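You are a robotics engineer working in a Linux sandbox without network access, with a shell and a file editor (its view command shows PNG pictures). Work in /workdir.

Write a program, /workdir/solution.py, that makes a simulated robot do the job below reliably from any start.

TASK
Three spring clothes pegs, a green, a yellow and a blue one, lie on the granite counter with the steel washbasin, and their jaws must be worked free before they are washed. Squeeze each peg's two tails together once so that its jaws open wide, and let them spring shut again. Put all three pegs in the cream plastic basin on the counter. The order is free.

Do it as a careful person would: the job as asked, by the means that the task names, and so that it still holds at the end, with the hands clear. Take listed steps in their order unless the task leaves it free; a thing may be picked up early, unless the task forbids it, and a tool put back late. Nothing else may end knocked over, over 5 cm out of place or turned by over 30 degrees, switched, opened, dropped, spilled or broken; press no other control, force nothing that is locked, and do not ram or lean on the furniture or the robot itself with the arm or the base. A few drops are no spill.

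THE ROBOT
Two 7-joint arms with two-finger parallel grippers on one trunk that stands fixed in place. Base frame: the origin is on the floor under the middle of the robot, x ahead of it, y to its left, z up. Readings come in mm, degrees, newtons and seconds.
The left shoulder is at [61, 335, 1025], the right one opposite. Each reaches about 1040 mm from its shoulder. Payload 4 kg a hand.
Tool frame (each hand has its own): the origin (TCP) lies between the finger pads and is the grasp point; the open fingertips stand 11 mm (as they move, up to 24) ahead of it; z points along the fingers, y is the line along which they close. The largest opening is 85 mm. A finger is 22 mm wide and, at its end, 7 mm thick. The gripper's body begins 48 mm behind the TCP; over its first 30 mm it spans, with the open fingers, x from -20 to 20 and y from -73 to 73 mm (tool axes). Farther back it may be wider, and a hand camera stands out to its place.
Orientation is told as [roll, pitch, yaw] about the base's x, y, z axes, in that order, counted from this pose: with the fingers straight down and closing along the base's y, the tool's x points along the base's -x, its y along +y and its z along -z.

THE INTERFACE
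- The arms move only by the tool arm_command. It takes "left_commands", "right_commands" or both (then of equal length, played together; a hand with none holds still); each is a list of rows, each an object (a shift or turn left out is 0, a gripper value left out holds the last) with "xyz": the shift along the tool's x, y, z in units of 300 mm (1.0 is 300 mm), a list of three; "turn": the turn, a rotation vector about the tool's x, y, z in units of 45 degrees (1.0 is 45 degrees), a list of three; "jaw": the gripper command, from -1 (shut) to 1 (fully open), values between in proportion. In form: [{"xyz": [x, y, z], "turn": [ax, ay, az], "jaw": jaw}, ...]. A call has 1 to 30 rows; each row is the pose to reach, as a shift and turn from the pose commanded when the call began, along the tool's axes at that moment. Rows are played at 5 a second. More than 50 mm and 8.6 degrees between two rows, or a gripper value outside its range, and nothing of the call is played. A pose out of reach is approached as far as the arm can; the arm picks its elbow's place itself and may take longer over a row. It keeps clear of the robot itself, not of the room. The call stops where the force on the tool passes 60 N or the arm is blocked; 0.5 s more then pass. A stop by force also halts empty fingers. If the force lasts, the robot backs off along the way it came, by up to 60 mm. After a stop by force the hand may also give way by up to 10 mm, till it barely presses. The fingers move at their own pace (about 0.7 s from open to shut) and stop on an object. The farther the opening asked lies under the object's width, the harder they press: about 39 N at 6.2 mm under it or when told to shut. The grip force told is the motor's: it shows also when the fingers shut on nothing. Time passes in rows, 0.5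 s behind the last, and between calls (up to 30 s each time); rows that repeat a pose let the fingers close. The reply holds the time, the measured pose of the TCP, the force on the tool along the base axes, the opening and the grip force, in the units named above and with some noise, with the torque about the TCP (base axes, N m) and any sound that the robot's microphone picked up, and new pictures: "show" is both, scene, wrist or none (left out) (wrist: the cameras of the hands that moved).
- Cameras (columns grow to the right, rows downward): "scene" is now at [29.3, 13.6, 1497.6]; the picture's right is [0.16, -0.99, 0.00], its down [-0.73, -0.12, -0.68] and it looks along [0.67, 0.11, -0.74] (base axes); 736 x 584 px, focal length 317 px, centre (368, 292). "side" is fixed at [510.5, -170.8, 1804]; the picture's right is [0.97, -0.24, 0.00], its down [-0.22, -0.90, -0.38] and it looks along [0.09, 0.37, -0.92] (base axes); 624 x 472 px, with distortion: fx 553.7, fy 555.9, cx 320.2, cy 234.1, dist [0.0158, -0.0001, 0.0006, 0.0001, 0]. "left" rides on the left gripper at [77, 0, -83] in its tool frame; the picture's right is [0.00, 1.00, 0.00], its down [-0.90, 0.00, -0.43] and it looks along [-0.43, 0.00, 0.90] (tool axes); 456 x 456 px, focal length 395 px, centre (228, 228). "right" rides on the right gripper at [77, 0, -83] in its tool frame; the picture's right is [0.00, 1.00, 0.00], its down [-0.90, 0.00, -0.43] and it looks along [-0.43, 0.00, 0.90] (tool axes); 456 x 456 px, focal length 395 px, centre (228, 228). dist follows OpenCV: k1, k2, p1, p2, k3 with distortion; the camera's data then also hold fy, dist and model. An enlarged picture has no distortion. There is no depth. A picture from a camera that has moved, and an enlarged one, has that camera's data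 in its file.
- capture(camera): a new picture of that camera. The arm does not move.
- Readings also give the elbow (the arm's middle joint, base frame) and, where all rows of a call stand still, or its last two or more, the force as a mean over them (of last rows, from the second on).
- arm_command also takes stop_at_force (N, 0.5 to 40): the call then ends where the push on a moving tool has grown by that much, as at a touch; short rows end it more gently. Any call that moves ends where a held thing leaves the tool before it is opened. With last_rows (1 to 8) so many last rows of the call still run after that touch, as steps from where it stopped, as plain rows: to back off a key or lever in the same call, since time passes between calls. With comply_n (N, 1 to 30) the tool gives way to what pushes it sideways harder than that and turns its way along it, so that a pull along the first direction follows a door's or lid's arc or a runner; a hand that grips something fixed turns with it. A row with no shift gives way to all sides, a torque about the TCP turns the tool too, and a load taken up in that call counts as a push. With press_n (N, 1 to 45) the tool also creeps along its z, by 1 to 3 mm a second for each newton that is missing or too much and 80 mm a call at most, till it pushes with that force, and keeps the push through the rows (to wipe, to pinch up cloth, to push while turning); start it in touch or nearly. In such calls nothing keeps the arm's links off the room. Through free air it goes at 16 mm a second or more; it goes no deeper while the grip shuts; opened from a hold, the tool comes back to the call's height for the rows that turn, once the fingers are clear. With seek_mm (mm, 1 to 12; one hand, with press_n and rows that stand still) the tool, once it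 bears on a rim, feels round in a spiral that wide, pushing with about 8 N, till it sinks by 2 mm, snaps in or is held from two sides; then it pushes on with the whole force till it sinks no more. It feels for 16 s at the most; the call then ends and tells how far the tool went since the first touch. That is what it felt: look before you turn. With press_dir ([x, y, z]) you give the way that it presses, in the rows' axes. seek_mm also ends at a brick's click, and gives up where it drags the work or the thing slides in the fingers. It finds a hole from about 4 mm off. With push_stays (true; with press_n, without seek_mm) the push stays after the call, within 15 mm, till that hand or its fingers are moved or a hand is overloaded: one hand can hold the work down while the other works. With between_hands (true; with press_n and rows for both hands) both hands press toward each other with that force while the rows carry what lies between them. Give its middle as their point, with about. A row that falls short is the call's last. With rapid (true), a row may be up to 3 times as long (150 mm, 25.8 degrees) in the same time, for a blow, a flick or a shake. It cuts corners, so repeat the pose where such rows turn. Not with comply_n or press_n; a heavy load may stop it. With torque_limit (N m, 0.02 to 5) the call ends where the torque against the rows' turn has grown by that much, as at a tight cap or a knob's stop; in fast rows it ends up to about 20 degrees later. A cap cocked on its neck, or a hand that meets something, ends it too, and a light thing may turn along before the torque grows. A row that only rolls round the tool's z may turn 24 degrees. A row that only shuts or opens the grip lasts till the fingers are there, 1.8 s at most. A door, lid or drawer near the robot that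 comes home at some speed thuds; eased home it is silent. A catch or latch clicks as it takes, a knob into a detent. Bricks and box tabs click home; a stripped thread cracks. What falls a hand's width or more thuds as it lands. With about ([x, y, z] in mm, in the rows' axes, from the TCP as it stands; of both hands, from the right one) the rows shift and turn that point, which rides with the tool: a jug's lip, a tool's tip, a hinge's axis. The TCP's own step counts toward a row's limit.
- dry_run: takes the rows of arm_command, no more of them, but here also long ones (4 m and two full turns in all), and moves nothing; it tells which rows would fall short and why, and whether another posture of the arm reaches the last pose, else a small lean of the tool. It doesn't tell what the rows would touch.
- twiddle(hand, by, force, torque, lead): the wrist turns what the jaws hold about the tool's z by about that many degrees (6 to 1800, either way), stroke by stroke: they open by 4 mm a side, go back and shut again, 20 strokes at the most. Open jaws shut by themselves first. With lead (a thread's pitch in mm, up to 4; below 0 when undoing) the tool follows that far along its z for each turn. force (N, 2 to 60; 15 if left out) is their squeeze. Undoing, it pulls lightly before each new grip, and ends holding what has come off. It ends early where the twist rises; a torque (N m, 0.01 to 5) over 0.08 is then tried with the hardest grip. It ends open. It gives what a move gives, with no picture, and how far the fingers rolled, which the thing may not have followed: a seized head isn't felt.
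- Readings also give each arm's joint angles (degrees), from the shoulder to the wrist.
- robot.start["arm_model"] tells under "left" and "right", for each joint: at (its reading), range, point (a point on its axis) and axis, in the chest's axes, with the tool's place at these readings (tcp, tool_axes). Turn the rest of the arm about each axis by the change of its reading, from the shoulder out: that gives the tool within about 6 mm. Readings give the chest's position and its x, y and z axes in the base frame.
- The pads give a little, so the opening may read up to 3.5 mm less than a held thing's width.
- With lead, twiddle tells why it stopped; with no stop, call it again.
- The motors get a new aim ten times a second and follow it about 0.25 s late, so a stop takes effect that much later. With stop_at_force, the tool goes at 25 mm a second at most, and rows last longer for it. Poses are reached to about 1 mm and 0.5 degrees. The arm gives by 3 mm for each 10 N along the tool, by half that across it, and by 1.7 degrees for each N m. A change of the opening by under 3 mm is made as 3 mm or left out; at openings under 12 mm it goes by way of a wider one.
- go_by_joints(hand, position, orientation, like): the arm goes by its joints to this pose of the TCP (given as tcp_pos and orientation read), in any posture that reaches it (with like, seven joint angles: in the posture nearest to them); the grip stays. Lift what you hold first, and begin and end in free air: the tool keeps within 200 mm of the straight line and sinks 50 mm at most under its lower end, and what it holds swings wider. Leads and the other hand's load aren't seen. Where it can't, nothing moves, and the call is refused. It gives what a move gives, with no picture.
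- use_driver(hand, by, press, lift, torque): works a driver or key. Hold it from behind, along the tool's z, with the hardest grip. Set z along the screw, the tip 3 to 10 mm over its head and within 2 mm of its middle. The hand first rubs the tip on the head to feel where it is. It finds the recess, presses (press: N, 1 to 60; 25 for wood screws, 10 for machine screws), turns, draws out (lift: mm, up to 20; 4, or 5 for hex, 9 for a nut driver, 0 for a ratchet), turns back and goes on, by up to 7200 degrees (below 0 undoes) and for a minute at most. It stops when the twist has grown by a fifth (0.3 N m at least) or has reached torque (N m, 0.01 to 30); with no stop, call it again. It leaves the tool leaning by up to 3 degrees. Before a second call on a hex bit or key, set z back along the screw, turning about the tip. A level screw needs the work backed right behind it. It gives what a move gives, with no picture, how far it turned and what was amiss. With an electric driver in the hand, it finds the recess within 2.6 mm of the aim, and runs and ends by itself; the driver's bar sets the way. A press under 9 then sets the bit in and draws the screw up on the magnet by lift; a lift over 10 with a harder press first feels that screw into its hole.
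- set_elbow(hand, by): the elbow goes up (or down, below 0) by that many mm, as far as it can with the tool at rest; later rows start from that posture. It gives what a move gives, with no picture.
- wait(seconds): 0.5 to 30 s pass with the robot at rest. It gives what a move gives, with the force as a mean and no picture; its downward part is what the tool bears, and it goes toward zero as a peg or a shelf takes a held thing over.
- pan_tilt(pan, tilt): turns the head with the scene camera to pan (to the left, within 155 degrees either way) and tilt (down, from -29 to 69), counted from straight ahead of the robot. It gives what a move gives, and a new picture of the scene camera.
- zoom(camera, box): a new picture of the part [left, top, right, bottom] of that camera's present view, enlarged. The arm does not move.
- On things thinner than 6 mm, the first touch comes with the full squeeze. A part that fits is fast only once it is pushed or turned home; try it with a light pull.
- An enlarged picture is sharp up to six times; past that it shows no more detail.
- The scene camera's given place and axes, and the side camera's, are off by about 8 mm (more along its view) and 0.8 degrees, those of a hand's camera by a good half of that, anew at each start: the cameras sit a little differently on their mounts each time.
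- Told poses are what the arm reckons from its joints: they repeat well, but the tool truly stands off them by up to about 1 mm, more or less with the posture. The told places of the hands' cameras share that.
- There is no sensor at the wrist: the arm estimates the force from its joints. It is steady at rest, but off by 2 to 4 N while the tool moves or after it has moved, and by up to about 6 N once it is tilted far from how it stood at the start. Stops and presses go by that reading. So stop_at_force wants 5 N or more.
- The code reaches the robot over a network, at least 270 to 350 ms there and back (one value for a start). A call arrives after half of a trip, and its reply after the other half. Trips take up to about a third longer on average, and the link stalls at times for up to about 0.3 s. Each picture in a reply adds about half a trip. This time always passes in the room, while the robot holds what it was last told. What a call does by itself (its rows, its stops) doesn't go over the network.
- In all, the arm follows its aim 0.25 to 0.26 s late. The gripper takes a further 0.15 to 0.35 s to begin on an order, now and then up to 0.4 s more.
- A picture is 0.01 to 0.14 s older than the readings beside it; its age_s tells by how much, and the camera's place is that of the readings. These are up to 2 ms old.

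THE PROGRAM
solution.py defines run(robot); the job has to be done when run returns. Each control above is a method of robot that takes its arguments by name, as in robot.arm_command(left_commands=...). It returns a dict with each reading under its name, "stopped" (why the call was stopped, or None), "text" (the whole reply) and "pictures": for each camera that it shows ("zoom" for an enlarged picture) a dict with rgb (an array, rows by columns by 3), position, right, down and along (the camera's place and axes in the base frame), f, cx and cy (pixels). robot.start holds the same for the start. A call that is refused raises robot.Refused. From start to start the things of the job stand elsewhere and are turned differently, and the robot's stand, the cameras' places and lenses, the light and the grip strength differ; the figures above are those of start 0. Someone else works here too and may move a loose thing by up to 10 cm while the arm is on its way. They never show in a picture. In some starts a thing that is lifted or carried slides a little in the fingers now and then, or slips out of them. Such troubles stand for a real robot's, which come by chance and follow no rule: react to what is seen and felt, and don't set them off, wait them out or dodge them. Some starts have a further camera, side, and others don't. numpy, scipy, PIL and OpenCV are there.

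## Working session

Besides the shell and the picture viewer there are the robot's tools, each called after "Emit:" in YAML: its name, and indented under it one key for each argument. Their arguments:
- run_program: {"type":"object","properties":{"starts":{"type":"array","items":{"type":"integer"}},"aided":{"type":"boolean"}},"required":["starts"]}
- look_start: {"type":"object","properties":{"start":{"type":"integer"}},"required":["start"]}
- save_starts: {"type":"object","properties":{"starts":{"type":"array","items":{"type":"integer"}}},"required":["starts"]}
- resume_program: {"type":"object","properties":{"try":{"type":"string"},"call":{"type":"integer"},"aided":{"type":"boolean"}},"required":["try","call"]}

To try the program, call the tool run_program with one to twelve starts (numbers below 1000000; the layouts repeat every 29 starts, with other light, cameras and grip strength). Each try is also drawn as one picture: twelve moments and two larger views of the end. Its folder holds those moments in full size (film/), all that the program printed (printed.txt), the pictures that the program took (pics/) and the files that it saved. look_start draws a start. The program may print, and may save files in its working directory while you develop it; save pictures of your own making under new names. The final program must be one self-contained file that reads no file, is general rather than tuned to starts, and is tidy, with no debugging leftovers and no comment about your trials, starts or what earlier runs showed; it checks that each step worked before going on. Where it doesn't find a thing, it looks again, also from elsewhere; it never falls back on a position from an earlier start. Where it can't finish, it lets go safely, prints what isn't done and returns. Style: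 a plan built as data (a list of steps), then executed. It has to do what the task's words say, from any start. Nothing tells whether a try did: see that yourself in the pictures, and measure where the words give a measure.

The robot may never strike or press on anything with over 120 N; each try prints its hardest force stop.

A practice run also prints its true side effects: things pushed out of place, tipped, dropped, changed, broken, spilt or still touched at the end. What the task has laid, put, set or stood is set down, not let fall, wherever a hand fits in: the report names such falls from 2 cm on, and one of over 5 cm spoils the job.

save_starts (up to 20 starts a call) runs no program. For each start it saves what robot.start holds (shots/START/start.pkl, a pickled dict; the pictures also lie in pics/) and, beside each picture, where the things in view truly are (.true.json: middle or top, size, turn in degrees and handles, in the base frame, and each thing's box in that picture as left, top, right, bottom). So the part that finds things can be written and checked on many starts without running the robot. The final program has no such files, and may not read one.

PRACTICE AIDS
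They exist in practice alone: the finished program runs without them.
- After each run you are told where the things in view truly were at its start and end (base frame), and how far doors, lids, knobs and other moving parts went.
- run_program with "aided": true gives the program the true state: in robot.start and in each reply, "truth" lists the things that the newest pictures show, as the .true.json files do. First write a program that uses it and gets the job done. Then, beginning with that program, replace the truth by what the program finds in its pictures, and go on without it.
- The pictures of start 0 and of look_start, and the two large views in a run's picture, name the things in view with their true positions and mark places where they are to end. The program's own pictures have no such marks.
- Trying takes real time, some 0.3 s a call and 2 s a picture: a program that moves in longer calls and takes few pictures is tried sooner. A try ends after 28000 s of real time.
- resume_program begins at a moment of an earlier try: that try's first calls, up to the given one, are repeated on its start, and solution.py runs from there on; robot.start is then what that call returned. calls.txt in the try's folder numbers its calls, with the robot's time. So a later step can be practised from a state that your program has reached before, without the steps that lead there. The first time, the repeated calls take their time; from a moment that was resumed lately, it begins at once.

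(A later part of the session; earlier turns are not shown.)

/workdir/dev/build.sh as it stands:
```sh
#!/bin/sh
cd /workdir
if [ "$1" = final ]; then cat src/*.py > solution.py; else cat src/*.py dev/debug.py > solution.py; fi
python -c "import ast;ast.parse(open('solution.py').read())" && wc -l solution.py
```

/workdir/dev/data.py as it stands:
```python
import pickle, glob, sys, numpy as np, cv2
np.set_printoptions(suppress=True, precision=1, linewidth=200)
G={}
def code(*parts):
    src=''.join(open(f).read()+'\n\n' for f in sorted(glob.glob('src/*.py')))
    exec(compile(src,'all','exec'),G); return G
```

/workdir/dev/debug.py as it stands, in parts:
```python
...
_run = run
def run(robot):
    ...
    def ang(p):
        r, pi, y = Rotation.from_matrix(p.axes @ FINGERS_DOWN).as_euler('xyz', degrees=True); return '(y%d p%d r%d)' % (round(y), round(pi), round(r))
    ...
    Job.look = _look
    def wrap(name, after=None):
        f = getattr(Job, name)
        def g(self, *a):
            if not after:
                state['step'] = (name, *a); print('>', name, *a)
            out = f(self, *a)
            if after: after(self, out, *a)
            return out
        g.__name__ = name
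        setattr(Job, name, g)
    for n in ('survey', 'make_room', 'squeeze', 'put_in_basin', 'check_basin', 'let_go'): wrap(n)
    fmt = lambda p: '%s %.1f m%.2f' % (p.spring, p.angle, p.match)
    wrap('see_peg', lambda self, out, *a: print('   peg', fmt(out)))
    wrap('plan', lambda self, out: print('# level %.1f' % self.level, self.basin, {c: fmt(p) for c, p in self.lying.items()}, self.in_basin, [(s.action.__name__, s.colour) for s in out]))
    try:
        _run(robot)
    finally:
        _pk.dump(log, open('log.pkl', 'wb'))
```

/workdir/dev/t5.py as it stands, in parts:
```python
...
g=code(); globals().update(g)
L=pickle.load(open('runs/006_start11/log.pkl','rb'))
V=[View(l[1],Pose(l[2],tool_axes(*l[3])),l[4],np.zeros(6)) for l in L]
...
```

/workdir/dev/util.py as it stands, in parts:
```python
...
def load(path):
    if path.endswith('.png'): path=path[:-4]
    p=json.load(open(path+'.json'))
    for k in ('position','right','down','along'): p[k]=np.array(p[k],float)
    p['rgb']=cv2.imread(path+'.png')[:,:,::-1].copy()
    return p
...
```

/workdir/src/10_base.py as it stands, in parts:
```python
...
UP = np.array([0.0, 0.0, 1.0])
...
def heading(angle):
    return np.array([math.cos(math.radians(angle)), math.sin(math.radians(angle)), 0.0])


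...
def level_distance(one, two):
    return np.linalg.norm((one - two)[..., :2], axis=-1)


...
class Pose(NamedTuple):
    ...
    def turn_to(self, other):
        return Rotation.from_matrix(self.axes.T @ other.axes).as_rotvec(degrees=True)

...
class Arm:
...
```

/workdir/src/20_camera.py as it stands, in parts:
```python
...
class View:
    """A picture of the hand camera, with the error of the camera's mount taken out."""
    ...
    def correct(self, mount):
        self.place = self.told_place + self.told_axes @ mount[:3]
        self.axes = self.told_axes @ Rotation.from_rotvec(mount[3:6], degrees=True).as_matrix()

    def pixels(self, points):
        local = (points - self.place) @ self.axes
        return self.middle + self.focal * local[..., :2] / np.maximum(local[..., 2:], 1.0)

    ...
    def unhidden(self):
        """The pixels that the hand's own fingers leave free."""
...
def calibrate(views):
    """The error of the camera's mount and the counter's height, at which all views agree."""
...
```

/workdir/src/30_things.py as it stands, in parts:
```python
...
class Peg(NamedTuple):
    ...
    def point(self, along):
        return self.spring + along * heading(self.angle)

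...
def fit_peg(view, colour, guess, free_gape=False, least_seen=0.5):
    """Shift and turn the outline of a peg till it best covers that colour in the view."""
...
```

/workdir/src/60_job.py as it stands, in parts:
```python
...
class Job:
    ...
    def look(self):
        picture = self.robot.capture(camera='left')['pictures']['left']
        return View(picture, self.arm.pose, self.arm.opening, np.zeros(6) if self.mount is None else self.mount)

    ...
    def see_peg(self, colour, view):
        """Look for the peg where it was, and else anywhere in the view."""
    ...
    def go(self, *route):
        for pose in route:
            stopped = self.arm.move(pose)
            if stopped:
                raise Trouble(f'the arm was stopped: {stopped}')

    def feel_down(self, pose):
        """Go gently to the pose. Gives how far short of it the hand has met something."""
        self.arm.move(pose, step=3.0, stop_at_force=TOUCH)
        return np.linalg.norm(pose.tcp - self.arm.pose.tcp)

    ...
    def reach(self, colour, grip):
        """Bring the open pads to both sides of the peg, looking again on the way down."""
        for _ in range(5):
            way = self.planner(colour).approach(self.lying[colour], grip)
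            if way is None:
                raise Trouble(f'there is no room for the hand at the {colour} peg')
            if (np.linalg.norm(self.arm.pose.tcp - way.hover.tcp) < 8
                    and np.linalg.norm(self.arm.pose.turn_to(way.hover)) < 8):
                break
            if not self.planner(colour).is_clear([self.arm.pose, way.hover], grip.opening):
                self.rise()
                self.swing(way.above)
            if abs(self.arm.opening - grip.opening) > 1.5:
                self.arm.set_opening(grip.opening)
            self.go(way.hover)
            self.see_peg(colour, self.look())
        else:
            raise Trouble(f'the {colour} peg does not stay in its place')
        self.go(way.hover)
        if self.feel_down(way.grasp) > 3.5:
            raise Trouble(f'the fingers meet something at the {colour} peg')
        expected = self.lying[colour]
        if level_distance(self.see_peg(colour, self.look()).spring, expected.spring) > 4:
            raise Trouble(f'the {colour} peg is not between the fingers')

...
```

```bash
cd /workdir; head -75 runs/009_start0/printed.txt | cut -c1-150; grep -n ':' runs/009_start0/printed.txt | grep -v '^[0-9]*:#' | head -20
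cat > dev/lv.py <<'E'
import sys,pickle,cv2,numpy as np
# lv.py run cols size idx...
L=pickle.load(open(sys.argv[1]+'/log.pkl','rb')); cols,size=int(sys.argv[2]),int(sys.argv[3]); ims=[]
idx=[j for a in sys.argv[4:] for j in (range(int(a.split('-')[0]),int(a.split('-')[1])+1) if '-' in a else [int(a)])]
for i in idx:
    if i>=len(L): break
    im=cv2.resize(L[i][1]['rgb'][:,:,::-1],(size,size),interpolation=cv2.INTER_AREA); lab=f'{i} '+' '.join(map(str,L[i][0]))
    cv2.putText(im,lab,(3,13),0,0.42,(0,0,0),3); cv2.putText(im,lab,(3,13),0,0.42,(255,255,255),1); ims.append(im)
while len(ims)%cols: ims.append(ims[0]*0)
cv2.imwrite('v/a.png',np.vstack([np.hstack(ims[i:i+cols]) for i in range(0,len(ims),cols)]))
E
python dev/lv.py runs/009_start0 5 300 6-10 17-31
```

```text
   .  0.0 [ 375.2  265.9 1185.6] (y0 p0 r0) w85.1 F [0. 0. 0.] el_y 333 
> survey
   .  4.1 [ 375.2  265.9 1185.6] (y0 p0 r0) w85.1 F [ 0.2  0.3 -0.8] el_y 333 
   . 13.9 [ 525.3  336.7 1152.1] (y-175 p25 r0) w85.1 F [-1.3  0.4  0.8] el_y 333 
   look 0
   . 19.6 [ 522.2  210.2 1151.9] (y-120 p25 r0) w85.1 F [-0.8  0.3  0.8] el_y 257 
   look 1
   . 24.9 [ 504.1  133.3 1076.7] (y170 p0 r0) w85.1 F [0.8 0.2 1.6] el_y 266 
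   look 2
   . 27.6 [ 535.2   89.6 1152.4] (y-180 p25 r0) w85.1 F [0.2 0.6 0.1] el_y 272 
   look 3
   . 34.1 [ 543.6   54.1 1152.5] (y100 p25 r0) w85.1 F [ 1.  -0.9  2.2] el_y 286 
   look 4
   . 39.0 [ 705.6   55.4 1127.6] (y160 p35 r0) w85.1 F [ 0.  -0.5  3.2] el_y 250 
   look 5
# level 860.4 [814.   12.6 860.4] {'blue': '[520.7 184.3 860.4] 39.1 m0.89', 'green': '[502.  306.9 860.4] -166.5 m0.89', 'yellow': '[509.2   3.4 860.
> squeeze yellow
   . 46.5 [ 537.8  -24.  1095.4] (y137 p0 r0) w85.1 F [-0.2  0.7  0.7] el_y 165 
   . 48.9 [ 538.1  -23.7 1095.6] (y137 p0 r0) w27.5 F [-0.2  0.7  0.8] el_y 165 
   . 51.2 [537.6 -24.2 955.5] (y137 p0 r0) w27.5 F [-1.1  2.1  1.2] el_y 168 
   look 6
   peg [509.3   4.4 860.4] 137.7 m0.90
   . 53.3 [539.4 -22.8 957.3] (y137 p0 r0) w27.5 F [ 1.  -0.6  0.5] el_y 168 
   . 59.5 [538.4 -21.7 886.2] (y138 p0 r0) w27.5 F [ 0.9 -0.7  1.1] el_y 156 
   look 7
   peg [506.6   6.3 860.4] 137.5 m0.87
   . 62.2 [538.5 -21.8 886.5] (y138 p0 r0) w8.3 F [ 0.8 -0.4  1.3] el_y 156 
   . 64.3 [538.5 -21.8 886.5] (y138 p0 r0) w26.9 F [ 0.8 -0.4  1.1] el_y 156 
   . 66.1 [538.5 -22.1 956.5] (y138 p0 r0) w26.9 F [-0.3  0.4 -0.8] el_y 166 
   look 8
   peg [509.8   4.8 860.4] 137.9 m0.90
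> put_in_basin yellow
   . 68.3 [538.5 -22.1 956.2] (y138 p0 r0) w22.7 F [-0.3  0.3 -0.8] el_y 166 
   . 70.6 [479.9  32.1 951.5] (y138 p27 r0) w22.7 F [ 0.6 -0.1  0.4] el_y 273 
   look 9
   peg [510.    4.8 860.4] 137.7 m0.89
   . 72.7 [479.4  32.4 951.2] (y138 p27 r0) w22.7 F [0.1 0.4 2.8] el_y 273 
   . 78.9 [503.2  11.4 888.8] (y138 p27 r0) w22.7 F [0.5 1.4 1.9] el_y 238 
   look 10
put_in_basin: the yellow peg is not where it was
> let_go
   . 81.3 [487.5  25.6 930.4] (y138 p27 r0) w22.7 F [0.3 0.6 1.1] el_y 262 
   . 83.7 [ 487.4   26.2 1095.3] (y138 p27 r0) w22.7 F [ 0.1 -0.2  1.2] el_y 297 
> survey
   . 86.3 [ 487.4   26.1 1095.8] (y138 p27 r0) w85.1 F [-0.3 -0.9  1.2] el_y 297 
   . 89.4 [ 525.4  336.5 1151.3] (y-175 p25 r0) w85.1 F [-1.1  0.3  1.7] el_y 334 
   look 11
   . 95.0 [ 523.   209.1 1151.7] (y-120 p25 r0) w85.1 F [-2.6  0.9 -0.9] el_y 260 
   look 12
   .101.0 [ 504.4  133.6 1076.8] (y170 p0 r0) w85.1 F [ 0.4  0.9 -0.6] el_y 268 
   look 13
   .103.7 [ 534.8   89.7 1152. ] (y180 p25 r0) w85.1 F [0.1 0.4 1.9] el_y 274 
   look 14
   .110.3 [ 544.1   54.3 1152.5] (y100 p25 r0) w85.1 F [0.5 0.9 1.5] el_y 290 
   look 15
   .115.2 [ 705.5   55.4 1127.2] (y160 p35 r0) w85.1 F [0.3 0.1 1.7] el_y 250 
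   look 16
# level 860.4 [813.8  12.7 860.4] {'blue': '[520.6 184.2 860.4] 39.2 m0.89', 'green': '[502.6 306.4 860.4] -166.3 m0.88', 'yellow': '[510.    3.6 860.
> squeeze blue
   .122.2 [ 489.7  158.9 1095.2] (y-141 p0 r0) w85.1 F [ 0.3 -0.3  0.9] el_y 279 
   .124.6 [ 489.6  159.  1095.1] (y-141 p0 r0) w26.9 F [ 0.4 -0.4  0.7] el_y 279 
   .126.8 [488.9 159.4 956.5] (y-141 p0 r0) w26.9 F [ 0.3 -0.7  0.9] el_y 267 
   look 17
   peg [520.6 184.6 860.4] 39.7 m0.86
   .128.9 [490.3 158.7 956.9] (y-140 p0 r0) w26.9 F [0.3 0.3 0.5] el_y 266 
   .135.2 [489.4 159.3 886.1] (y-140 p0 r0) w26.9 F [-0.1  0.   0.3] el_y 254 
   look 18
   peg [520.3 185.  860.4] 39.6 m0.89
   .137.7 [490.1 159.3 886.8] (y-140 p0 r0) w8.0 F [-0.4  0.1  1.8] el_y 254 
   .139.9 [490.1 159.5 885.8] (y-140 p0 r0) w26.9 F [-0.2 -0.1  1.1] el_y 253 
   .141.9 [489.4 159.4 956.5] (y-140 p0 r0) w26.9 F [ 0.5 -0.2  0.4] el_y 266 
   look 19
   peg [520.1 185.1 860.4] 39.6 m0.86
> put_in_basin blue
   .144.1 [489.4 159.4 956.1] (y-140 p0 r0) w22.7 F [ 0.4 -0.2  0.3] el_y 266 
40:put_in_basin: the yellow peg is not where it was
142:put_in_basin: the yellow peg is not where it was
170:put_in_basin: the yellow peg is not where it was
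198:put_in_basin: the yellow peg is not where it was
226:put_in_basin: the yellow peg is not where it was
254:put_in_basin: the yellow peg is not where it was
282:put_in_basin: the yellow peg is not where it was
310:put_in_basin: the yellow peg is not where it was
338:put_in_basin: the yellow peg is not where it was
342:Not done: the yellow peg is not in the basin
```

View /workdir/v/a.png

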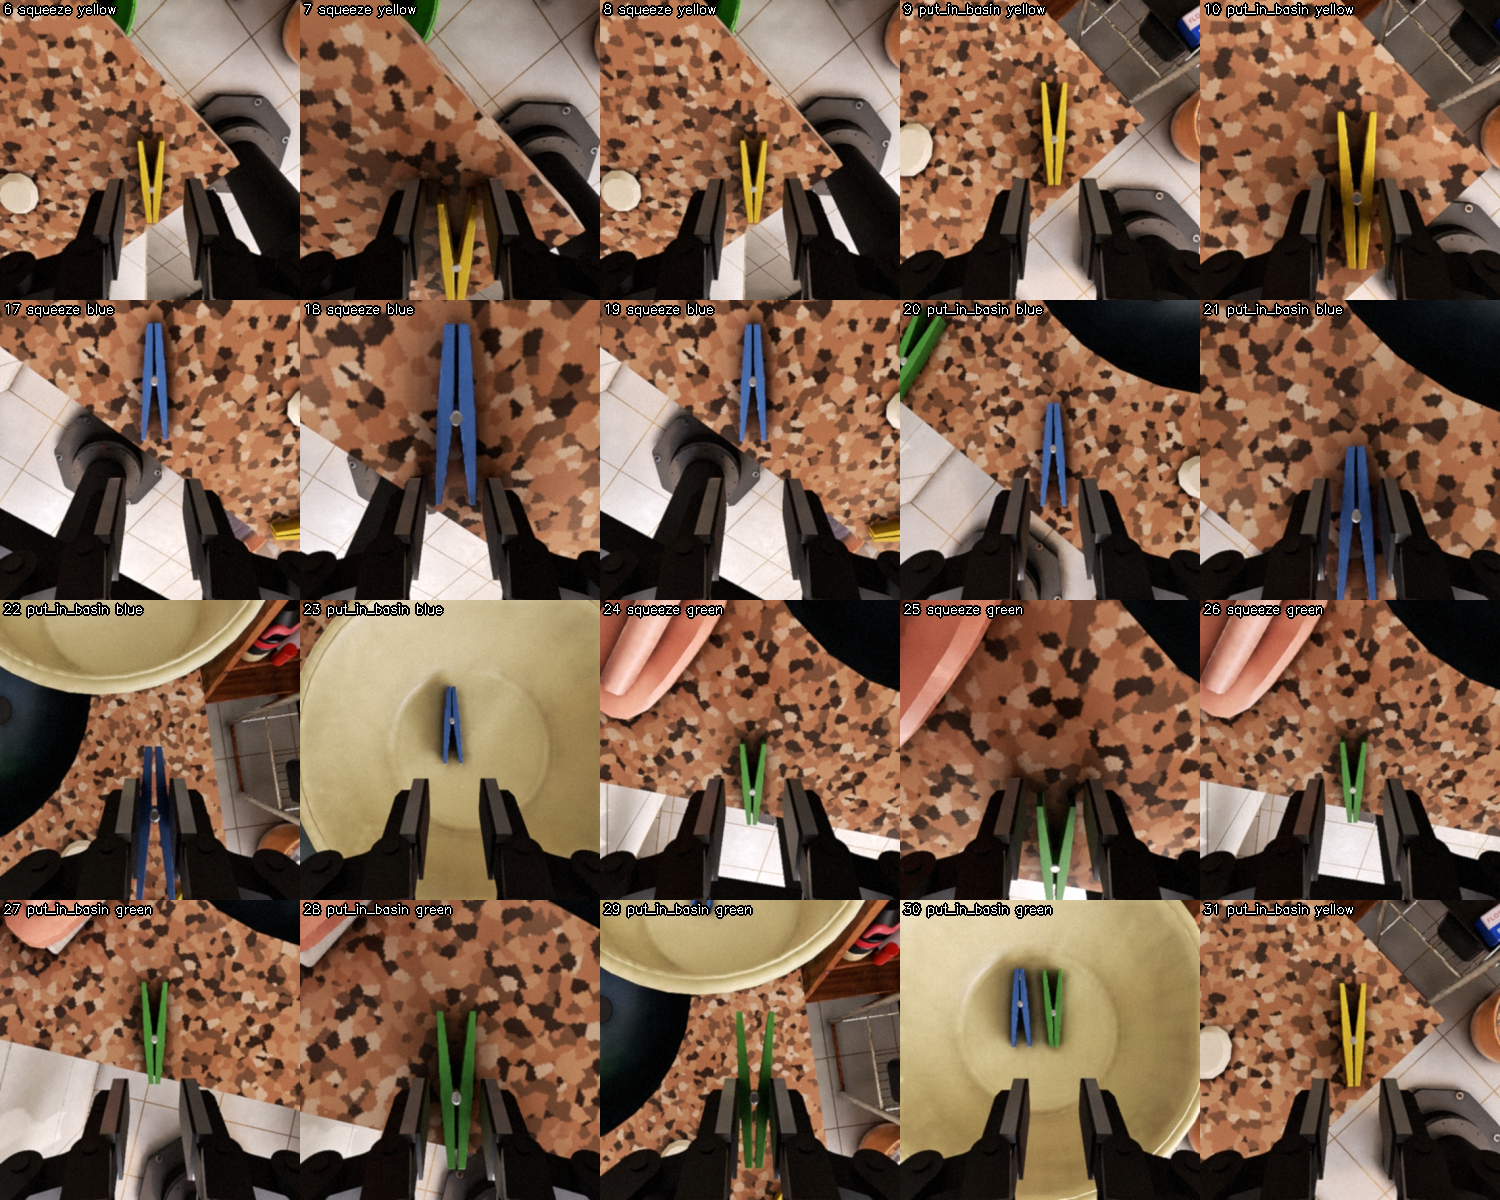

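```bash
cd /workdir; ls runs/009_start0 | head; cat > dev/lg.py <<'E'
import sys,time; sys.path.insert(0,'dev')
from data import *
g=code(); globals().update(g)
def views(run):
    L=pickle.load(open(run+'/log.pkl','rb'))
    V=[View(l[1],Pose(l[2],l[3]),l[4],np.zeros(6)) for l in L]
    mount,level=calibrate(V[:6])
    for v in V: v.correct(mount)
    return L,V,level
E
cat > dev/t7.py <<'E'
import sys; sys.path.insert(0,'dev')
from lg import *
L,V,level=views('runs/009_start0')
for i,c,p in ((9,'yellow',Peg(np.array([510,4.8,level]),137.7)),(10,'yellow',Peg(np.array([510,4.8,level]),137.7)),(21,'blue',Peg(np.array([520.1,185.1,level]),39.6))):
    v=V[i]; print(i,fit_peg(v,c,p))
    for al in (-38,-30,-20,-10,5,15,25,30):
        w=np.interp(al,[-40,0,32],[7.5,4.2,2.5]); q=p.point(al)+w*heading(p.angle+90)+10*UP
        x,y=v.pixels(q).round().astype(int)
        if y<456: print('  ',al,(x,y),'%.0f %.2f %.2f'%(v.hue[y,x],v.saturation[y,x],v.value[y,x]),v.unhidden()[y,x])
    bg=v.value[150:350,150:300]; print(np.percentile(bg,[10,50,90]), np.percentile(v.hue[150:350,150:300],[10,50,70]))
E
python dev/t7.py; sed -n 76,135p runs/009_start0/printed.txt | cut -c1-130
```

```text
calls.txt
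film
film.png
log.pkl
pics
printed.txt
solution.py
9 Peg(spring=array([509.8,   4.8, 860.4]), angle=np.float64(137.66839525783035), gape=0.0, match=np.float64(0.8889486789703369))
   -38 (np.int64(250), np.int64(129)) 48 0.75 0.93 True
   -30 (np.int64(248), np.int64(146)) 48 0.76 0.93 True
   -20 (np.int64(246), np.int64(168)) 48 0.79 0.89 True
   -10 (np.int64(245), np.int64(189)) 47 0.79 0.88 True
   5 (np.int64(242), np.int64(221)) 47 0.79 0.87 True
   15 (np.int64(241), np.int64(243)) 47 0.79 0.87 True
   25 (np.int64(240), np.int64(265)) 46 0.80 0.86 True
   30 (np.int64(239), np.int64(276)) 47 0.82 0.85 True
[0.2 0.6 0.8] [19.8 23.4 25.9]
10 Peg(spring=array([509.7,   4.8, 860.4]), angle=np.float64(137.7908884131626), gape=0.0, match=np.float64(0.6446152329444885))
   -38 (np.int64(262), np.int64(175)) 48 0.77 0.93 True
   -30 (np.int64(259), np.int64(201)) 48 0.78 0.91 True
   -20 (np.int64(257), np.int64(234)) 47 0.79 0.90 True
   -10 (np.int64(254), np.int64(267)) 40 0.87 0.59 True
   5 (np.int64(251), np.int64(317)) 36 0.97 0.26 True
   15 (np.int64(249), np.int64(350)) 41 0.88 0.51 True
   25 (np.int64(247), np.int64(383)) 43 0.86 0.70 True
   30 (np.int64(246), np.int64(400)) 43 0.85 0.72 True
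[0.1 0.4 0.7] [19.5 24.4 29.1]
21 Peg(spring=array([519.8, 185.5, 860.4]), angle=np.float64(39.59642600992032), gape=0.0, match=np.float64(0.8969966173171997))
   -30 (np.int64(217), np.int64(430)) 219 0.56 0.55 True
   -20 (np.int64(220), np.int64(396)) 220 0.58 0.53 True
   -10 (np.int64(222), np.int64(363)) 220 0.60 0.49 True
   5 (np.int64(226), np.int64(313)) 219 0.66 0.38 True
   15 (np.int64(227), np.int64(280)) 219 0.62 0.42 True
   25 (np.int64(229), np.int64(247)) 218 0.60 0.50 True
   30 (np.int64(230), np.int64(230)) 219 0.62 0.49 True
[0.1 0.4 0.6] [18.3 21.7 25.3]
   .146.3 [494.8 163.8 950.9] (y-140 p27 r0) w22.7 F [-2.5  0.5 -0.4] el_y 215 
   look 20
   peg [520.1 185.4 860.4] 39.6 m0.86
   .148.4 [494.9 163.8 950.9] (y-140 p27 r0) w22.7 F [-2.4  0.4 -0.4] el_y 215 
   .154.7 [519.1 185.  888.7] (y-140 p27 r0) w22.7 F [0.  0.9 1.1] el_y 194 
   look 21
   peg [519.8 185.4 860.4] 39.7 m0.90
   .157.4 [519.1 184.8 889. ] (y-140 p27 r0) w14.4 F [0.  0.9 1.1] el_y 194 
   .159.3 [505.5 173.2 924.2] (y-140 p27 r0) w14.4 F [-0.9  0.9  0.4] el_y 207 
   .161.5 [556.3  45.  923.7] (y-164 p27 r0) w14.4 F [-1.   0.8  0.9] el_y 177 
   .163.7 [634.6   8.1 924.3] (y172 p27 r0) w14.4 F [0.8 0.5 0.1] el_y 207 
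   .165.8 [ 633.8    6.8 1013.4] (y172 p27 r0) w14.4 F [-0.1  0.3  0.2] el_y 226 
   look 22
   .168.9 [ 788.7   40.4 1013.1] (y157 p27 r0) w14.4 F [0.6 0.4 2. ] el_y 248 
   .170.9 [824.7  23.4 934.7] (y157 p27 r0) w14.4 F [-0.3  0.6  1.4] el_y 228 
   .175.3 [843.6  17.  895.6] (y157 p27 r0) w14.4 F [0.1 1.  1.5] el_y 215 
   .177.3 [843.6  17.  895.9] (y157 p27 r0) w23.0 F [0.1 1.  1.6] el_y 215 
   .179.6 [ 788.1   39.4 1014.1] (y157 p27 r0) w23.0 F [0.  0.7 0.8] el_y 250 
   look 23
> squeeze green
   .181.7 [ 787.    40.6 1015.9] (y157 p27 r0) w23.0 F [-1.1  0.2  0.8] el_y 250 
   .183.7 [ 763.   50. 1095.] (y157 p27 r0) w23.0 F [-2.7 -0.5  1.5] el_y 252 
   .186.4 [ 541.7  316.3 1095.5] (y-166 p0 r0) w23.0 F [-0.2 -1.5  0.3] el_y 331 
   .188.1 [ 541.7  316.4 1095.4] (y-166 p0 r0) w27.2 F [-0.2 -1.5  0.2] el_y 331 
   .190.3 [541.8 315.1 956.1] (y-166 p0 r0) w27.2 F [0.  0.8 0.4] el_y 330 
   look 24
   peg [501.9 306.7 860.4] -166.7 m0.86
   .192.4 [540.4 315.8 956. ] (y-167 p0 r0) w27.2 F [ 0.1 -0.2  0.6] el_y 331 
   .198.7 [540.9 316.2 887.4] (y-166 p0 r0) w27.2 F [-0.5  1.6  0.4] el_y 331 
   look 25
   peg [500.  306.4 860.4] -167.0 m0.68
   .201.4 [541.  316.2 887.7] (y-166 p0 r0) w8.0 F [-0.5  1.8  0.8] el_y 331 
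   .203.4 [541.2 315.9 887.2] (y-166 p0 r0) w27.5 F [-0.9 -0.6  0.2] el_y 331 
   .205.3 [541.3 316.1 957.4] (y-166 p0 r0) w27.5 F [ 0.6 -0.5  0. ] el_y 331 
   look 26
   peg [501.2 306.8 860.4] -166.5 m0.87
> put_in_basin green
   .207.8 [541.3 316.1 957.1] (y-166 p0 r0) w23.7 F [ 0.6 -0.5  0. ] el_y 331 
   .210.1 [461.2 297.7 951. ] (y-166 p27 r0) w23.7 F [0.8 1.  1. ] el_y 321 
   look 27
   peg [501.2 306.8 860.4] -166.7 m0.89
   .212.2 [461.1 297.7 950.9] (y-167 p27 r0) w23.7 F [ 0.9 -0.2  1.5] el_y 321 
   .218.4 [491.3 304.6 888.2] (y-167 p27 r0) w23.7 F [-0.8 -0.5  0.5] el_y 287 
   look 28
   peg [500.7 306.9 860.4] -166.6 m0.88
   .221.0 [491.5 304.6 888.6] (y-167 p27 r-1) w14.7 F [-0.6  0.6  1. ] el_y 285 
   .222.9 [474.7 300.2 923.7] (y-167 p27 r0) w14.7 F [ 0.  -0.5  1.7] el_y 309 
   .225.9 [569.2  45.2 923.3] (y-178 p27 r-1) w14.7 F [-0.7  0.6 -0.1] el_y 195 
   .227.9 [634.9   7.7 923.4] (y172 p27 r0) w14.7 F [-0.9  1.   1.1] el_y 200 
   .229.9 [ 633.9    5.9 1013. ] (y172 p27 r0) w14.7 F [-0.2  1.1  0.7] el_y 221 
   look 29
   .232.8 [ 767.6   16.3 1016.5] (y156 p24 r0) w14.7 F [-1.8  0.5  1.7] el_y 226 
   .234.8 [801.1   1.5 937.1] (y157 p24 r0) w14.7 F [0.1 1.6 1.2] el_y 206 
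   .239.3 [816.6  -5.2 897. ] (y157 p24 r0) w14.7 F [-1.1  0.8  0.9] el_y 195 
   .241.5 [816.7  -5.2 897.3] (y157 p24 r0) w23.7 F [-1.   0.7  1.1] el_y 195 
   .243.7 [ 769.    16.8 1016.5] (y157 p24 r0) w23.0 F [0.  1.1 2.5] el_y 223 
   look 30
> put_in_basin yellow
   .246.2 [ 732.6   32.7 1095.3] (y157 p24 r0) w23.0 F [0.6 0.5 1.4] el_y 236 
   .249.9 [ 479.2   31.7 1095.5] (y137 p27 r0) w23.0 F [-0.6  0.1  2.6] el_y 298 
```

```bash
cd /workdir; python - <<'E'
p='src/60_job.py'; s=open(p).read()
s=s.replace('''        self.go(way.hover)
        if self.feel_down(way.grasp) > 3.5:''','''        if self.feel_down(way.grasp) > 3.5:''')
s=s.replace('''        expected = self.lying[colour]
        if level_distance(self.see_peg(colour, self.look()).spring, expected.spring) > 4:
''','''        shaded = fit_peg(self.look(), colour, self.lying[colour])
        if shaded.match < 0.3 or level_distance(shaded.spring, self.lying[colour].spring) > 6:
''')
s=s.replace("way.hover.tcp) < 8\n","way.hover.tcp) < 6\n").replace("turn_to(way.hover)) < 8)","turn_to(way.hover)) < 5)")
open(p,'w').write(s)
p='dev/debug.py'; s=open(p).read()
s=s.replace("    def wrap(name","""    so = Arm.set_opening
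    def _so(self, o):
        so(self, o)
        if o == 0 and robot.start.get('truth'):
            tr = robot.capture(camera='left')['truth']; tr = tr['things'] if isinstance(tr, dict) else tr
            js = [t for t in tr if t['name'] == 'clothes peg jaw']
            if js:
                j = min(js, key=lambda t: np.linalg.norm(np.array(t['pivot']) - self.pose.tcp))
                print('# grip', state['step'], ang(self.pose), 'w%.1f' % self.opening, 'jaw', j['now'], j['pivot'], j['axis'])
    Arm.set_opening = _so
    def wrap(name""")
s=s.replace("""    try:
        _run(robot)
    finally:
""","""    try:
        _run(robot)
    finally:
        print('\\n' * 1500, end='')
""") if False else s
open(p,'w').write(s)
E
cat > dev/sum.sh <<'E'
#!/bin/sh
# summary of runs: lines that are not plain moves
for d in "$@"; do echo "== $d $(grep -c . $d/calls.txt) calls"; grep -v -e '^   look' -e '^   peg' -e '^> ' $d/printed.txt | grep -v 'el_y [-0-9]* $' | sed -e 's/# level.*}\( set()\)\{0,1\}/plan/' -e "s/[(),']//g" | cut -c1-210; done
E
chmod +x dev/sum.sh; dev/build.sh
```

```text
1016 solution.py
```

Emit:
run_program:
  starts: [13,4,18]
  aided: true

```text
start 13: the program ran to its end; ended at 252 s after 109 calls; force stops 0; side effects: none; picture: runs/010_start13/film.png
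truly, at the start (base frame, mm): clothes peg jaw middle [459.0, 218.0, 866.0], turned to -0.0 degrees (shut 0.0, open 17.0); clothes peg middle [454.0, 226.0, 866.0], turned 24.0 degrees; small basin middle [765.0, 12.0, 913.0], turned -90.0 degrees; clothes peg jaw middle [616.0, 32.0, 866.0], turned to -0.0 degrees (shut 0.0, open 17.0); clothes peg middle [626.0, 33.0, 866.0], turned -92.0 degrees; clothes peg jaw middle [488.0, 81.0, 866.0], turned to -0.0 degrees (shut 0.0, open 17.0); clothes peg middle [479.0, 79.0, 866.0], turned 95.0 degrees; soap sliver middle [525.0, 87.0, 863.0], turned -60.0 degrees; body lotion pump middle [497.0, 456.0, 1030.0], slid to -0.0 (shut 0.0, open 13.0); hand wash pump middle [574.0, 459.0, 1000.0], slid to -0.0 (shut 0.0, open 13.0); body lotion bottle middle [500.0, 460.0, 933.0], turned -40.0 degrees
truly, at the end (base frame, mm): clothes peg jaw middle [773.0, 3.0, 881.0], turned to -0.0 degrees (shut 0.0, open 17.0); clothes peg middle [776.0, 12.0, 881.0], turned -23.0 degrees; small basin middle [765.0, 12.0, 913.0], turned -90.0 degrees; clothes peg jaw middle [790.0, 7.0, 870.0], turned to -0.0 degrees (shut 0.0, open 17.0); clothes peg middle [794.0, 16.0, 870.0], turned -30.0 degrees; clothes peg jaw middle [784.0, -4.0, 870.0], turned to -0.0 degrees (shut 0.0, open 17.0); clothes peg middle [781.0, -13.0, 870.0], turned 154.0 degrees; lid middle [994.0, 38.0, 1090.0], turned -65.0 degrees; soap sliver middle [525.0, 87.0, 863.0], turned -60.0 degrees; disinfectant bottle middle [994.0, 38.0, 979.0], turned -65.0 degrees; washbasin tap middle [757.0, 430.0, 1071.0], turned to 0.0 degrees (shut 0.0, open 120.0); sponge middle [1015.0, 148.0, 894.0]; small pot middle [965.0, 288.0, 898.0], turned -65.0 degrees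; lid middle [940.0, 425.0, 1090.0], turned -48.0 degrees; soap box middle [915.0, -322.0, 1050.0], turned -80.0 degrees; small brush middle [881.0, 373.0, 870.0], turned -65.0 degrees
truly, parts that move: clothes peg jaw turns from 0 (shut) to 17 (open) degrees: -0 at the start, -0 to 17 on the way, 17 at the end; clothes peg jaw turns from 0 (shut) to 17 (open) degrees: -0 at the start, -0 to -0 on the way, -0 at the end; clothes peg jaw turns from 0 (shut) to 17 (open) degrees: -0 at the start, -0 to 1.9 on the way, 1.9 at the end; body lotion pump slides from 0 (shut) to 13 (open) mm: -0 at the start, -0 to -0 on the way, -0 at the end; hand wash pump slides from 0 (shut) to 13 (open) mm: -0 at the start, -0 to -0 on the way, -0 at the end; washbasin tap turns from 0 (shut) to 120 (open) degrees: 0 at the start, 0 to 0 on the way, 0 at the end; clothes peg jaw turns from 0 (shut) to 17 (open) degrees: 17 at the start, 17 to 17 on the way, 17 at the end; clothes peg jaw turns from 0 (shut) to 17 (open) degrees: -0 at the start, -0 to -0 on the way, -0 at the end
2.5] el_y 157 
   .191.4 [ 421.5  208.3 1094. ] (y-156 p0 r0) w23.6 F [ 1.8 -0.5 -0.9] el_y 312 
   .193.0 [ 421.7  207.9 1094. ] (y-156 p0 r0) w27.7 F [ 2.1 -0.5 -1.2] el_y 311 
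   .195.2 [423.1 207.9 955.1] (y-156 p0 r0) w27.7 F [-0.3 -0.4  0. ] el_y 297 
   look 20
   peg [458.5 223.5 859.1] 23.5 m0.91
   .201.8 [421.7 207.6 885.3] (y-156 p0 r0) w27.7 F [-0.2  0.   0.3] el_y 283 
   look 21
   .204.6 [421.6 207.6 885.3] (y-156 p0 r0) w8.0 F [0.  0.2 0.2] el_y 283 
# grip ('squeeze', 'green') (y-156 p0 r0) w8.0 jaw 17.0 [460.0, 224.0, 865.0] [0.01, -0.02, -1.0]
   .207.0 [421.6 207.6 885.3] (y-156 p0 r0) w27.0 F [0.  0.  0.1] el_y 283 
   .209.0 [421.2 207.9 955.4] (y-156 p0 r0) w27.0 F [ 1.1  0.4 -1.3] el_y 297 
   look 22
   peg [458.5 224.4 859.1] 23.7 m0.91
> put_in_basin green
   .211.2 [421.2 207.9 955.1] (y-156 p0 r0) w22.4 F [ 1.4  0.5 -1.1] el_y 297 
   .213.4 [428.4 210.9 950.5] (y-156 p27 r0) w22.8 F [ 0.7  0.3 -2.1] el_y 292 
   look 23
   peg [459.3 224.7 859.1] 23.7 m0.91
   .220.1 [457.6 224.8 887.1] (y-156 p27 r0) w22.8 F [ 0.2 -0.1 -0.6] el_y 242 
   look 24
   .222.6 [457.9 224.7 887.3] (y-156 p27 r0) w14.4 F [ 0.2 -0.3 -0.9] el_y 244 
# grip ('put_in_basin', 'green') (y-156 p27 r0) w14.4 jaw -0.0 [459.0, 225.0, 865.0] [0.0, -0.01, -1.0]
   .224.9 [441.8 217.8 922. ] (y-156 p27 r0) w14.4 F [ 0.5  0.8 -1.8] el_y 270 
   .227.5 [523.   32.  921.9] (y-173 p27 r0) w14.4 F [ 1.2  0.8 -1.7] el_y 191 
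   .229.6 [584.1  11.9 923.1] (y170 p27 r0) w14.4 F [ 1.2  0.5 -2.9] el_y 214 
   .231.6 [ 584.3   11.7 1011.4] (y170 p27 r0) w14.4 F [ 0.2  1.3 -2.9] el_y 240 
   look 25
   .234.5 [ 721.8   32.5 1012.5] (y156 p27 r0) w14.4 F [ 1.6  0.6 -1.4] el_y 268 
   .236.5 [758.   14.8 933.4] (y155 p27 r0) w14.4 F [ 0.9  0.5 -1.6] el_y 247 
   .240.7 [776.3   6.3 902.3] (y155 p27 r0) w14.4 F [-0.3  0.5 -0.9] el_y 235 stopped in row 17 (left hand): the force on the tool changed by as much as was asked; the commanded pose now lies on the row's line, as far along as the tool got
   .242.8 [776.3   6.3 902.4] (y155 p27 r0) w23.2 F [-0.1  0.7 -1.6] el_y 236 
   .245.0 [ 721.5   31.8 1012. ] (y155 p27 r0) w23.2 F [ 0.8  1.2 -0.7] el_y 267 
   look 26
> check_basin
   .247.1 [ 719.5   32.8 1015.5] (y155 p27 r0) w23.2 F [ 1.1  0.9 -1. ] el_y 267 
   .249.1 [ 719.3   32.  1093.5] (y155 p27 r0) w23.2 F [-0.5 -0.1 -0.3] el_y 261 
   .251.1 [ 705.4   55.6 1128.3] (y160 p35 r0) w23.2 F [ 0.4  0.6 -1.8] el_y 251 
   look 27
All three pegs are squeezed and in the basin.

start 4: the program ran to its end; ended at 326 s after 144 calls; force stops 0; side effects: none; picture: runs/010_start4/film.png
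truly, at the start (base frame, mm): clothes peg jaw middle [540.0, 171.0, 866.0], turned to -0.0 degrees (shut 0.0, open 17.0); clothes peg middle [531.0, 176.0, 866.0], turned 56.0 degrees; small basin middle [815.0, 12.0, 913.0], turned -90.0 degrees; clothes peg jaw middle [592.0, 49.0, 866.0], turned to -0.0 degrees (shut 0.0, open 17.0); clothes peg middle [589.0, 40.0, 866.0], turned 153.0 degrees; clothes peg jaw middle [588.0, 10.0, 866.0], turned to -0.0 degrees (shut 0.0, open 17.0); clothes peg middle [589.0, 0.0, 866.0], turned 177.0 degrees; body lotion pump middle [547.0, 456.0, 1030.0], slid to -0.0 (shut 0.0, open 13.0); soap sliver middle [575.0, 87.0, 863.0], turned -60.0 degrees; hand wash pump middle [625.0, 459.0, 1000.0], slid to -0.0 (shut 0.0, open 13.0); body lotion bottle middle [550.0, 460.0, 933.0], turned -40.0 degrees; nail brush middle [597.0, 384.0, 888.0], turned -28.0 degrees; hand wash bottle middle [625.0, 462.0, 918.0], turned -10.0 degrees
truly, at the end (base frame, mm): clothes peg jaw middle [840.0, 16.0, 870.0], turned to -0.0 degrees (shut 0.0, open 17.0); clothes peg middle [843.0, 25.0, 870.0], turned -25.0 degrees; small basin middle [815.0, 12.0, 913.0], turned -90.0 degrees; clothes peg jaw middle [838.0, -2.0, 870.0], turned to -0.0 degrees (shut 0.0, open 17.0); clothes peg middle [836.0, -11.0, 870.0], turned 158.0 degrees; clothes peg jaw middle [835.0, 9.0, 874.0], turned to -0.0 degrees (shut 0.0, open 17.0); clothes peg middle [835.0, 2.0, 881.0], turned 158.0 degrees; soap sliver middle [575.0, 87.0, 863.0], turned -60.0 degrees; lid middle [1044.0, 38.0, 1090.0], turned -65.0 degrees; disinfectant bottle middle [1044.0, 38.0, 979.0], turned -65.0 degrees; washbasin tap middle [807.0, 430.0, 1071.0], turned to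 0.0 degrees (shut 0.0, open 120.0); nail brush middle [597.0, 384.0, 888.0], turned -28.0 degrees; hand wash pump middle [625.0, 459.0, 1000.0], slid to -0.0 (shut 0.0, open 13.0); sponge middle [1065.0, 148.0, 894.0]; body lotion pump middle [547.0, 456.0, 1030.0], slid to -0.0 (shut 0.0, open 13.0); round soap cake middle [735.0, 436.0, 905.0], turned -90.0 degrees
truly, parts that move: clothes peg jaw turns from 0 (shut) to 17 (open) degrees: -0 at the start, -0 to -0 on the way, -0 at the end; clothes peg jaw turns from 0 (shut) to 17 (open) degrees: -0 at the start, -0 to 17 on the way, 17 at the end; clothes peg jaw turns from 0 (shut) to 17 (open) degrees: -0 at the start, -0 to -0 on the way, -0 at the end; body lotion pump slides from 0 (shut) to 13 (open) mm: -0 at the start, -0 to -0 on the way, -0 at the end; hand wash pump slides from 0 (shut) to 13 (open) mm: -0 at the start, -0 to -0 on the way, -0 at the end; washbasin tap turns from 0 (shut) to 120 (open) degrees: 0 at the start, 0 to 0 on the way, 0 at the end; clothes peg jaw turns from 0 (shut) to 17 (open) degrees: 17 at the start, 17 to 17 on the way, 17 at the end; clothes peg jaw turns from 0 (shut) to 17 (open) degrees: -0 at the start, -0 to -0 on the way, -0 at the end
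1.3] el_y 204 
   .260.2 [ 748.3   32.4 1095.4] (y157 p27 r0) w23.0 F [-0.8 -0.4 -0.6] el_y 211 
   .266.5 [ 580.7   16.2 1095.6] (y-111 p28 r7) w23.0 F [1.  0.5 1.3] el_y 116 
   .268.1 [ 580.8   16.2 1095.5] (y-111 p28 r7) w27.3 F [1.  0.4 1.4] el_y 116 
   .270.5 [620.2 -22.5 952. ] (y-111 p28 r7) w27.3 F [ 1.4 -0.9 -0.7] el_y 78 
   look 31
   peg [631.2 -25.2 860.4] -110.8 m0.92
   .277.3 [639.3   4.1 890.3] (y-111 p28 r7) w27.3 F [-0.4 -0.7 -0.3] el_y 86 
   look 32
   .279.9 [639.4   3.9 890.7] (y-111 p28 r7) w8.6 F [-0.3 -1.2  0.6] el_y 87 
# grip ('squeeze', 'blue') (y-111 p28 r7) w8.6 jaw 17.0 [629.0, -25.0, 865.0] [0.06, -0.03, -1.0]
   .282.5 [639.4   3.9 890.7] (y-111 p28 r7) w27.7 F [-0.3 -0.4  0. ] el_y 87 
   .284.5 [619.5 -24.2 951.5] (y-111 p28 r7) w27.7 F [0.3 0.1 0.4] el_y 77 
   look 33
   peg [630.3 -25.2 860.4] -113.5 m0.92
> put_in_basin blue
   .287.0 [619.9 -23.8 952.5] (y-111 p28 r7) w23.8 F [ 1.  -0.7  0.9] el_y 77 
   .288.8 [604.3 -56.6 951.9] (y-113 p27 r7) w23.8 F [ 1.5 -0.3 -0.3] el_y 64 
   look 34
   peg [630.4 -25.2 860.4] -113.5 m0.92
   .295.5 [625.9 -30.4 890.4] (y-113 p27 r7) w23.8 F [ 0.9 -1.   1.1] el_y 76 
   look 35
   .298.1 [625.8 -30.5 890.7] (y-114 p27 r7) w14.4 F [ 0.5 -0.8  1.2] el_y 76 
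# grip ('put_in_basin', 'blue') (y-114 p27 r7) w14.4 jaw -0.0 [631.0, -25.0, 865.0] [-0.02, 0.01, -1.0]
   .300.4 [614.3 -44.3 925.5] (y-114 p27 r7) w14.4 F [ 1.  -0.3 -1.7] el_y 72 
   .302.8 [618.  -14.1 926.2] (y-151 p28 r3) w14.4 F [ 0.6 -1.9 -0.5] el_y 142 
   .305.2 [634.7   5.9 927.2] (y172 p27 r0) w14.4 F [-1.3 -1.3  0.8] el_y 230 
   .307.3 [ 633.7    4.6 1015.4] (y172 p27 r0) w14.4 F [-0.2 -0.8 -0.2] el_y 242 
   look 36
   .310.1 [ 771.2   29.8 1016. ] (y157 p27 r0) w14.4 F [-2.3 -0.6 -0.6] el_y 263 
   .312.1 [807.8  14.5 938. ] (y157 p27 r0) w14.4 F [-0.3 -1.5  0.4] el_y 242 
   .316.4 [824.2   6.4 906.4] (y157 p27 r0) w14.4 F [-0.9 -2.   2.7] el_y 230 stopped in row 18 (left hand): the force on the tool changed by as much as was asked; the commanded pose now lies on the row's line, as far along as the tool got
   .318.5 [822.8   6.5 904.8] (y157 p27 r0) w22.6 F [-0.9 -1.1  0.4] el_y 229 
   .320.7 [ 771.4   30.2 1017.3] (y157 p27 r0) w22.6 F [-0.6 -0.7 -0.2] el_y 260 
   look 37
> check_basin
   .323.1 [ 752.6   37.9 1095.1] (y157 p27 r0) w22.6 F [-1.5 -0.4  0.5] el_y 256 
   .325.5 [ 704.9   55.1 1128.3] (y160 p35 r0) w22.6 F [-0.4 -1.7  0.7] el_y 252 
   look 38
All three pegs are squeezed and in the basin.

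start 18: the program ran to its end; ended at 257 s after 112 calls; force stops 0; side effects: none; picture: runs/010_start18/film.png
truly, at the start (base frame, mm): clothes peg jaw middle [551.0, 120.0, 866.0], turned to -0.0 degrees (shut 0.0, open 17.0); clothes peg middle [561.0, 121.0, 866.0], turned -91.0 degrees; small basin middle [765.0, 62.0, 913.0], turned -90.0 degrees; clothes peg jaw middle [483.0, 80.0, 866.0], turned to -0.0 degrees (shut 0.0, open 17.0); clothes peg middle [486.0, 71.0, 866.0], turned -170.0 degrees; clothes peg jaw middle [537.0, 21.0, 866.0], turned to -0.0 degrees (shut 0.0, open 17.0); clothes peg middle [534.0, 12.0, 866.0], turned 157.0 degrees; body lotion pump middle [497.0, 506.0, 1030.0], slid to -0.0 (shut 0.0, open 13.0); hand wash pump middle [574.0, 509.0, 1000.0], slid to -0.0 (shut 0.0, open 13.0); soap sliver middle [525.0, 137.0, 863.0], turned -60.0 degrees; body lotion bottle middle [500.0, 510.0, 933.0], turned -40.0 degrees; nail brush middle [547.0, 434.0, 888.0], turned -28.0 degrees; hand wash bottle middle [575.0, 512.0, 918.0], turned -10.0 degrees
truly, at the end (base frame, mm): clothes peg jaw middle [796.0, 62.0, 870.0], turned to -0.0 degrees (shut 0.0, open 17.0); clothes peg middle [799.0, 71.0, 870.0], turned -22.0 degrees; small basin middle [765.0, 62.0, 913.0], turned -90.0 degrees; clothes peg jaw middle [793.0, 57.0, 870.0], turned to -0.0 degrees (shut 0.0, open 17.0); clothes peg middle [790.0, 48.0, 870.0], turned 160.0 degrees; clothes peg jaw middle [785.0, 42.0, 870.0], turned to -0.0 degrees (shut 0.0, open 17.0); clothes peg middle [782.0, 33.0, 870.0], turned 153.0 degrees; soap sliver middle [524.0, 136.0, 863.0], turned -59.0 degrees; disinfectant bottle middle [994.0, 88.0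, 979.0], turned -65.0 degrees; soap box middle [915.0, -272.0, 1050.0], turned -80.0 degrees; wooden spatula middle [855.0, -300.0, 1032.0], turned -85.0 degrees; sponge middle [1015.0, 198.0, 894.0]; pocket comb middle [877.0, -300.0, 1293.0], turned -90.0 degrees; washbasin tap middle [757.0, 480.0, 1071.0], turned to 0.0 degrees (shut 0.0, open 120.0)
truly, parts that move: clothes peg jaw turns from 0 (shut) to 17 (open) degrees: -0 at the start, -0 to -0 on the way, -0 at the end; clothes peg jaw turns from 0 (shut) to 17 (open) degrees: -0 at the start, -0 to -0 on the way, -0 at the end; clothes peg jaw turns from 0 (shut) to 17 (open) degrees: -0 at the start, -0 to -0 on the way, -0 at the end; body lotion pump slides from 0 (shut) to 13 (open) mm: -0 at the start, -0 to -0 on the way, -0 at the end; hand wash pump slides from 0 (shut) to 13 (open) mm: -0 at the start, -0 to -0 on the way, -0 at the end; clothes peg jaw turns from 0 (shut) to 17 (open) degrees: 17 at the start, 17 to 17 on the way, 17 at the end; clothes peg jaw turns from 0 (shut) to 17 (open) degrees: -0 at the start, -0 to -0 on the way, -0 at the end; clothes peg jaw turns from 0 (shut) to 17 (open) degrees: -0 at the start, -0 to -0 on the way, -0 at the end
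8 
   look 20
   peg [506.5  59.1 859.1] -161.6 m0.93
   .184.6 [545.1  71.6 955. ] (y18 p0 r0) w26.9 F [-1.9  0.4  0.2] el_y 215 
   look 21
   peg [506.6  59.1 859.1] -161.4 m0.91
   .191.5 [544.4  71.5 885.2] (y19 p0 r0) w26.9 F [-0.7  0.5  0.8] el_y 201 
   look 22
   .194.4 [544.5  71.4 885.4] (y19 p0 r0) w8.5 F [-0.6  0.4  1. ] el_y 201 
# grip ('squeeze', 'yellow') (y19 p0 r0) w8.5 jaw 17.0 [505.0, 58.0, 865.0] [0.0, 0.01, -1.0]
   .197.3 [544.5  71.4 885.4] (y19 p0 r0) w27.1 F [-0.8  0.4  0.7] el_y 201 
   .199.4 [544.1  71.4 955.4] (y19 p0 r0) w27.1 F [-0.5  0.   0.1] el_y 214 
   look 23
   peg [506.6  59.3 859.1] -161.3 m0.90
> put_in_basin yellow
   .202.5 [ 544.5   70.9 1093.7] (y19 p0 r0) w27.1 F [-0.9  1.5  0. ] el_y 219 
   .214.1 [ 467.9   45.9 1093.9] (y-162 p27 r0) w27.1 F [0.6 1.7 0.2] el_y 242 
   .215.8 [ 467.9   45.8 1093.8] (y-161 p27 r0) w23.2 F [0.6 1.5 0.3] el_y 241 
   .218.4 [467.1  46.  949.7] (y-161 p27 r0) w23.2 F [1.1 2.4 1.1] el_y 199 
   look 24
   peg [507.7  58.7 859.1] -161.5 m0.89
   .225.2 [499.1  55.6 887.8] (y-161 p27 r0) w23.2 F [-0.1  1.7  0.5] el_y 169 
   look 25
   .228.2 [499.3  55.4 888.2] (y-161 p27 r0) w14.7 F [1.2 2.  2.5] el_y 171 
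# grip ('put_in_basin', 'yellow') (y-161 p27 r0) w14.7 jaw -0.0 [506.0, 57.0, 865.0] [0.0, 0.0, -1.0]
   .230.6 [482.6  49.9 923.1] (y-161 p27 r0) w14.7 F [1.7 1.9 0.1] el_y 187 
   .232.5 [535.2  72.7 924. ] (y-176 p27 r0) w14.7 F [0.2 2.  0.2] el_y 221 
   .234.3 [586.2  65.9 922.7] (y169 p27 r0) w14.7 F [0.3 1.8 0.3] el_y 250 
   .236.4 [ 587.5   64.3 1012.6] (y169 p27 r0) w14.7 F [0.9 2.4 0.6] el_y 274 
   look 26
   .239.5 [ 723.    79.6 1012.4] (y159 p27 r0) w14.7 F [0.8 2.4 0.6] el_y 290 
   .241.5 [761.1  65.1 934.5] (y159 p27 r0) w14.7 F [0.6 1.2 0.7] el_y 274 
   .245.9 [779.4  58.  901.1] (y159 p28 r0) w14.7 F [0.6 1.8 0.7] el_y 262 stopped in row 18 (left hand): the force on the tool changed by as much as was asked; the commanded pose now lies on the row's line, as far along as the tool got
   .248.1 [779.4  58.  901.1] (y159 p28 r0) w23.7 F [0.4 1.8 0.1] el_y 262 
   .250.3 [ 722.8   79.6 1013. ] (y159 p27 r0) w23.7 F [ 1.   1.5 -0.2] el_y 290 
   look 27
> check_basin
   .252.5 [ 722.6   79.5 1015.4] (y159 p27 r0) w23.7 F [ 0.6  1.7 -0.7] el_y 290 
   .254.6 [ 721.8   79.3 1093.9] (y159 p27 r0) w23.7 F [1.2 1.7 0.1] el_y 285 
   .256.7 [ 705.7   55.1 1128.6] (y160 p35 r0) w23.7 F [ 0.7  2.8 -0.4] el_y 250 
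   look 28
All three pegs are squeezed and in the basin.
```

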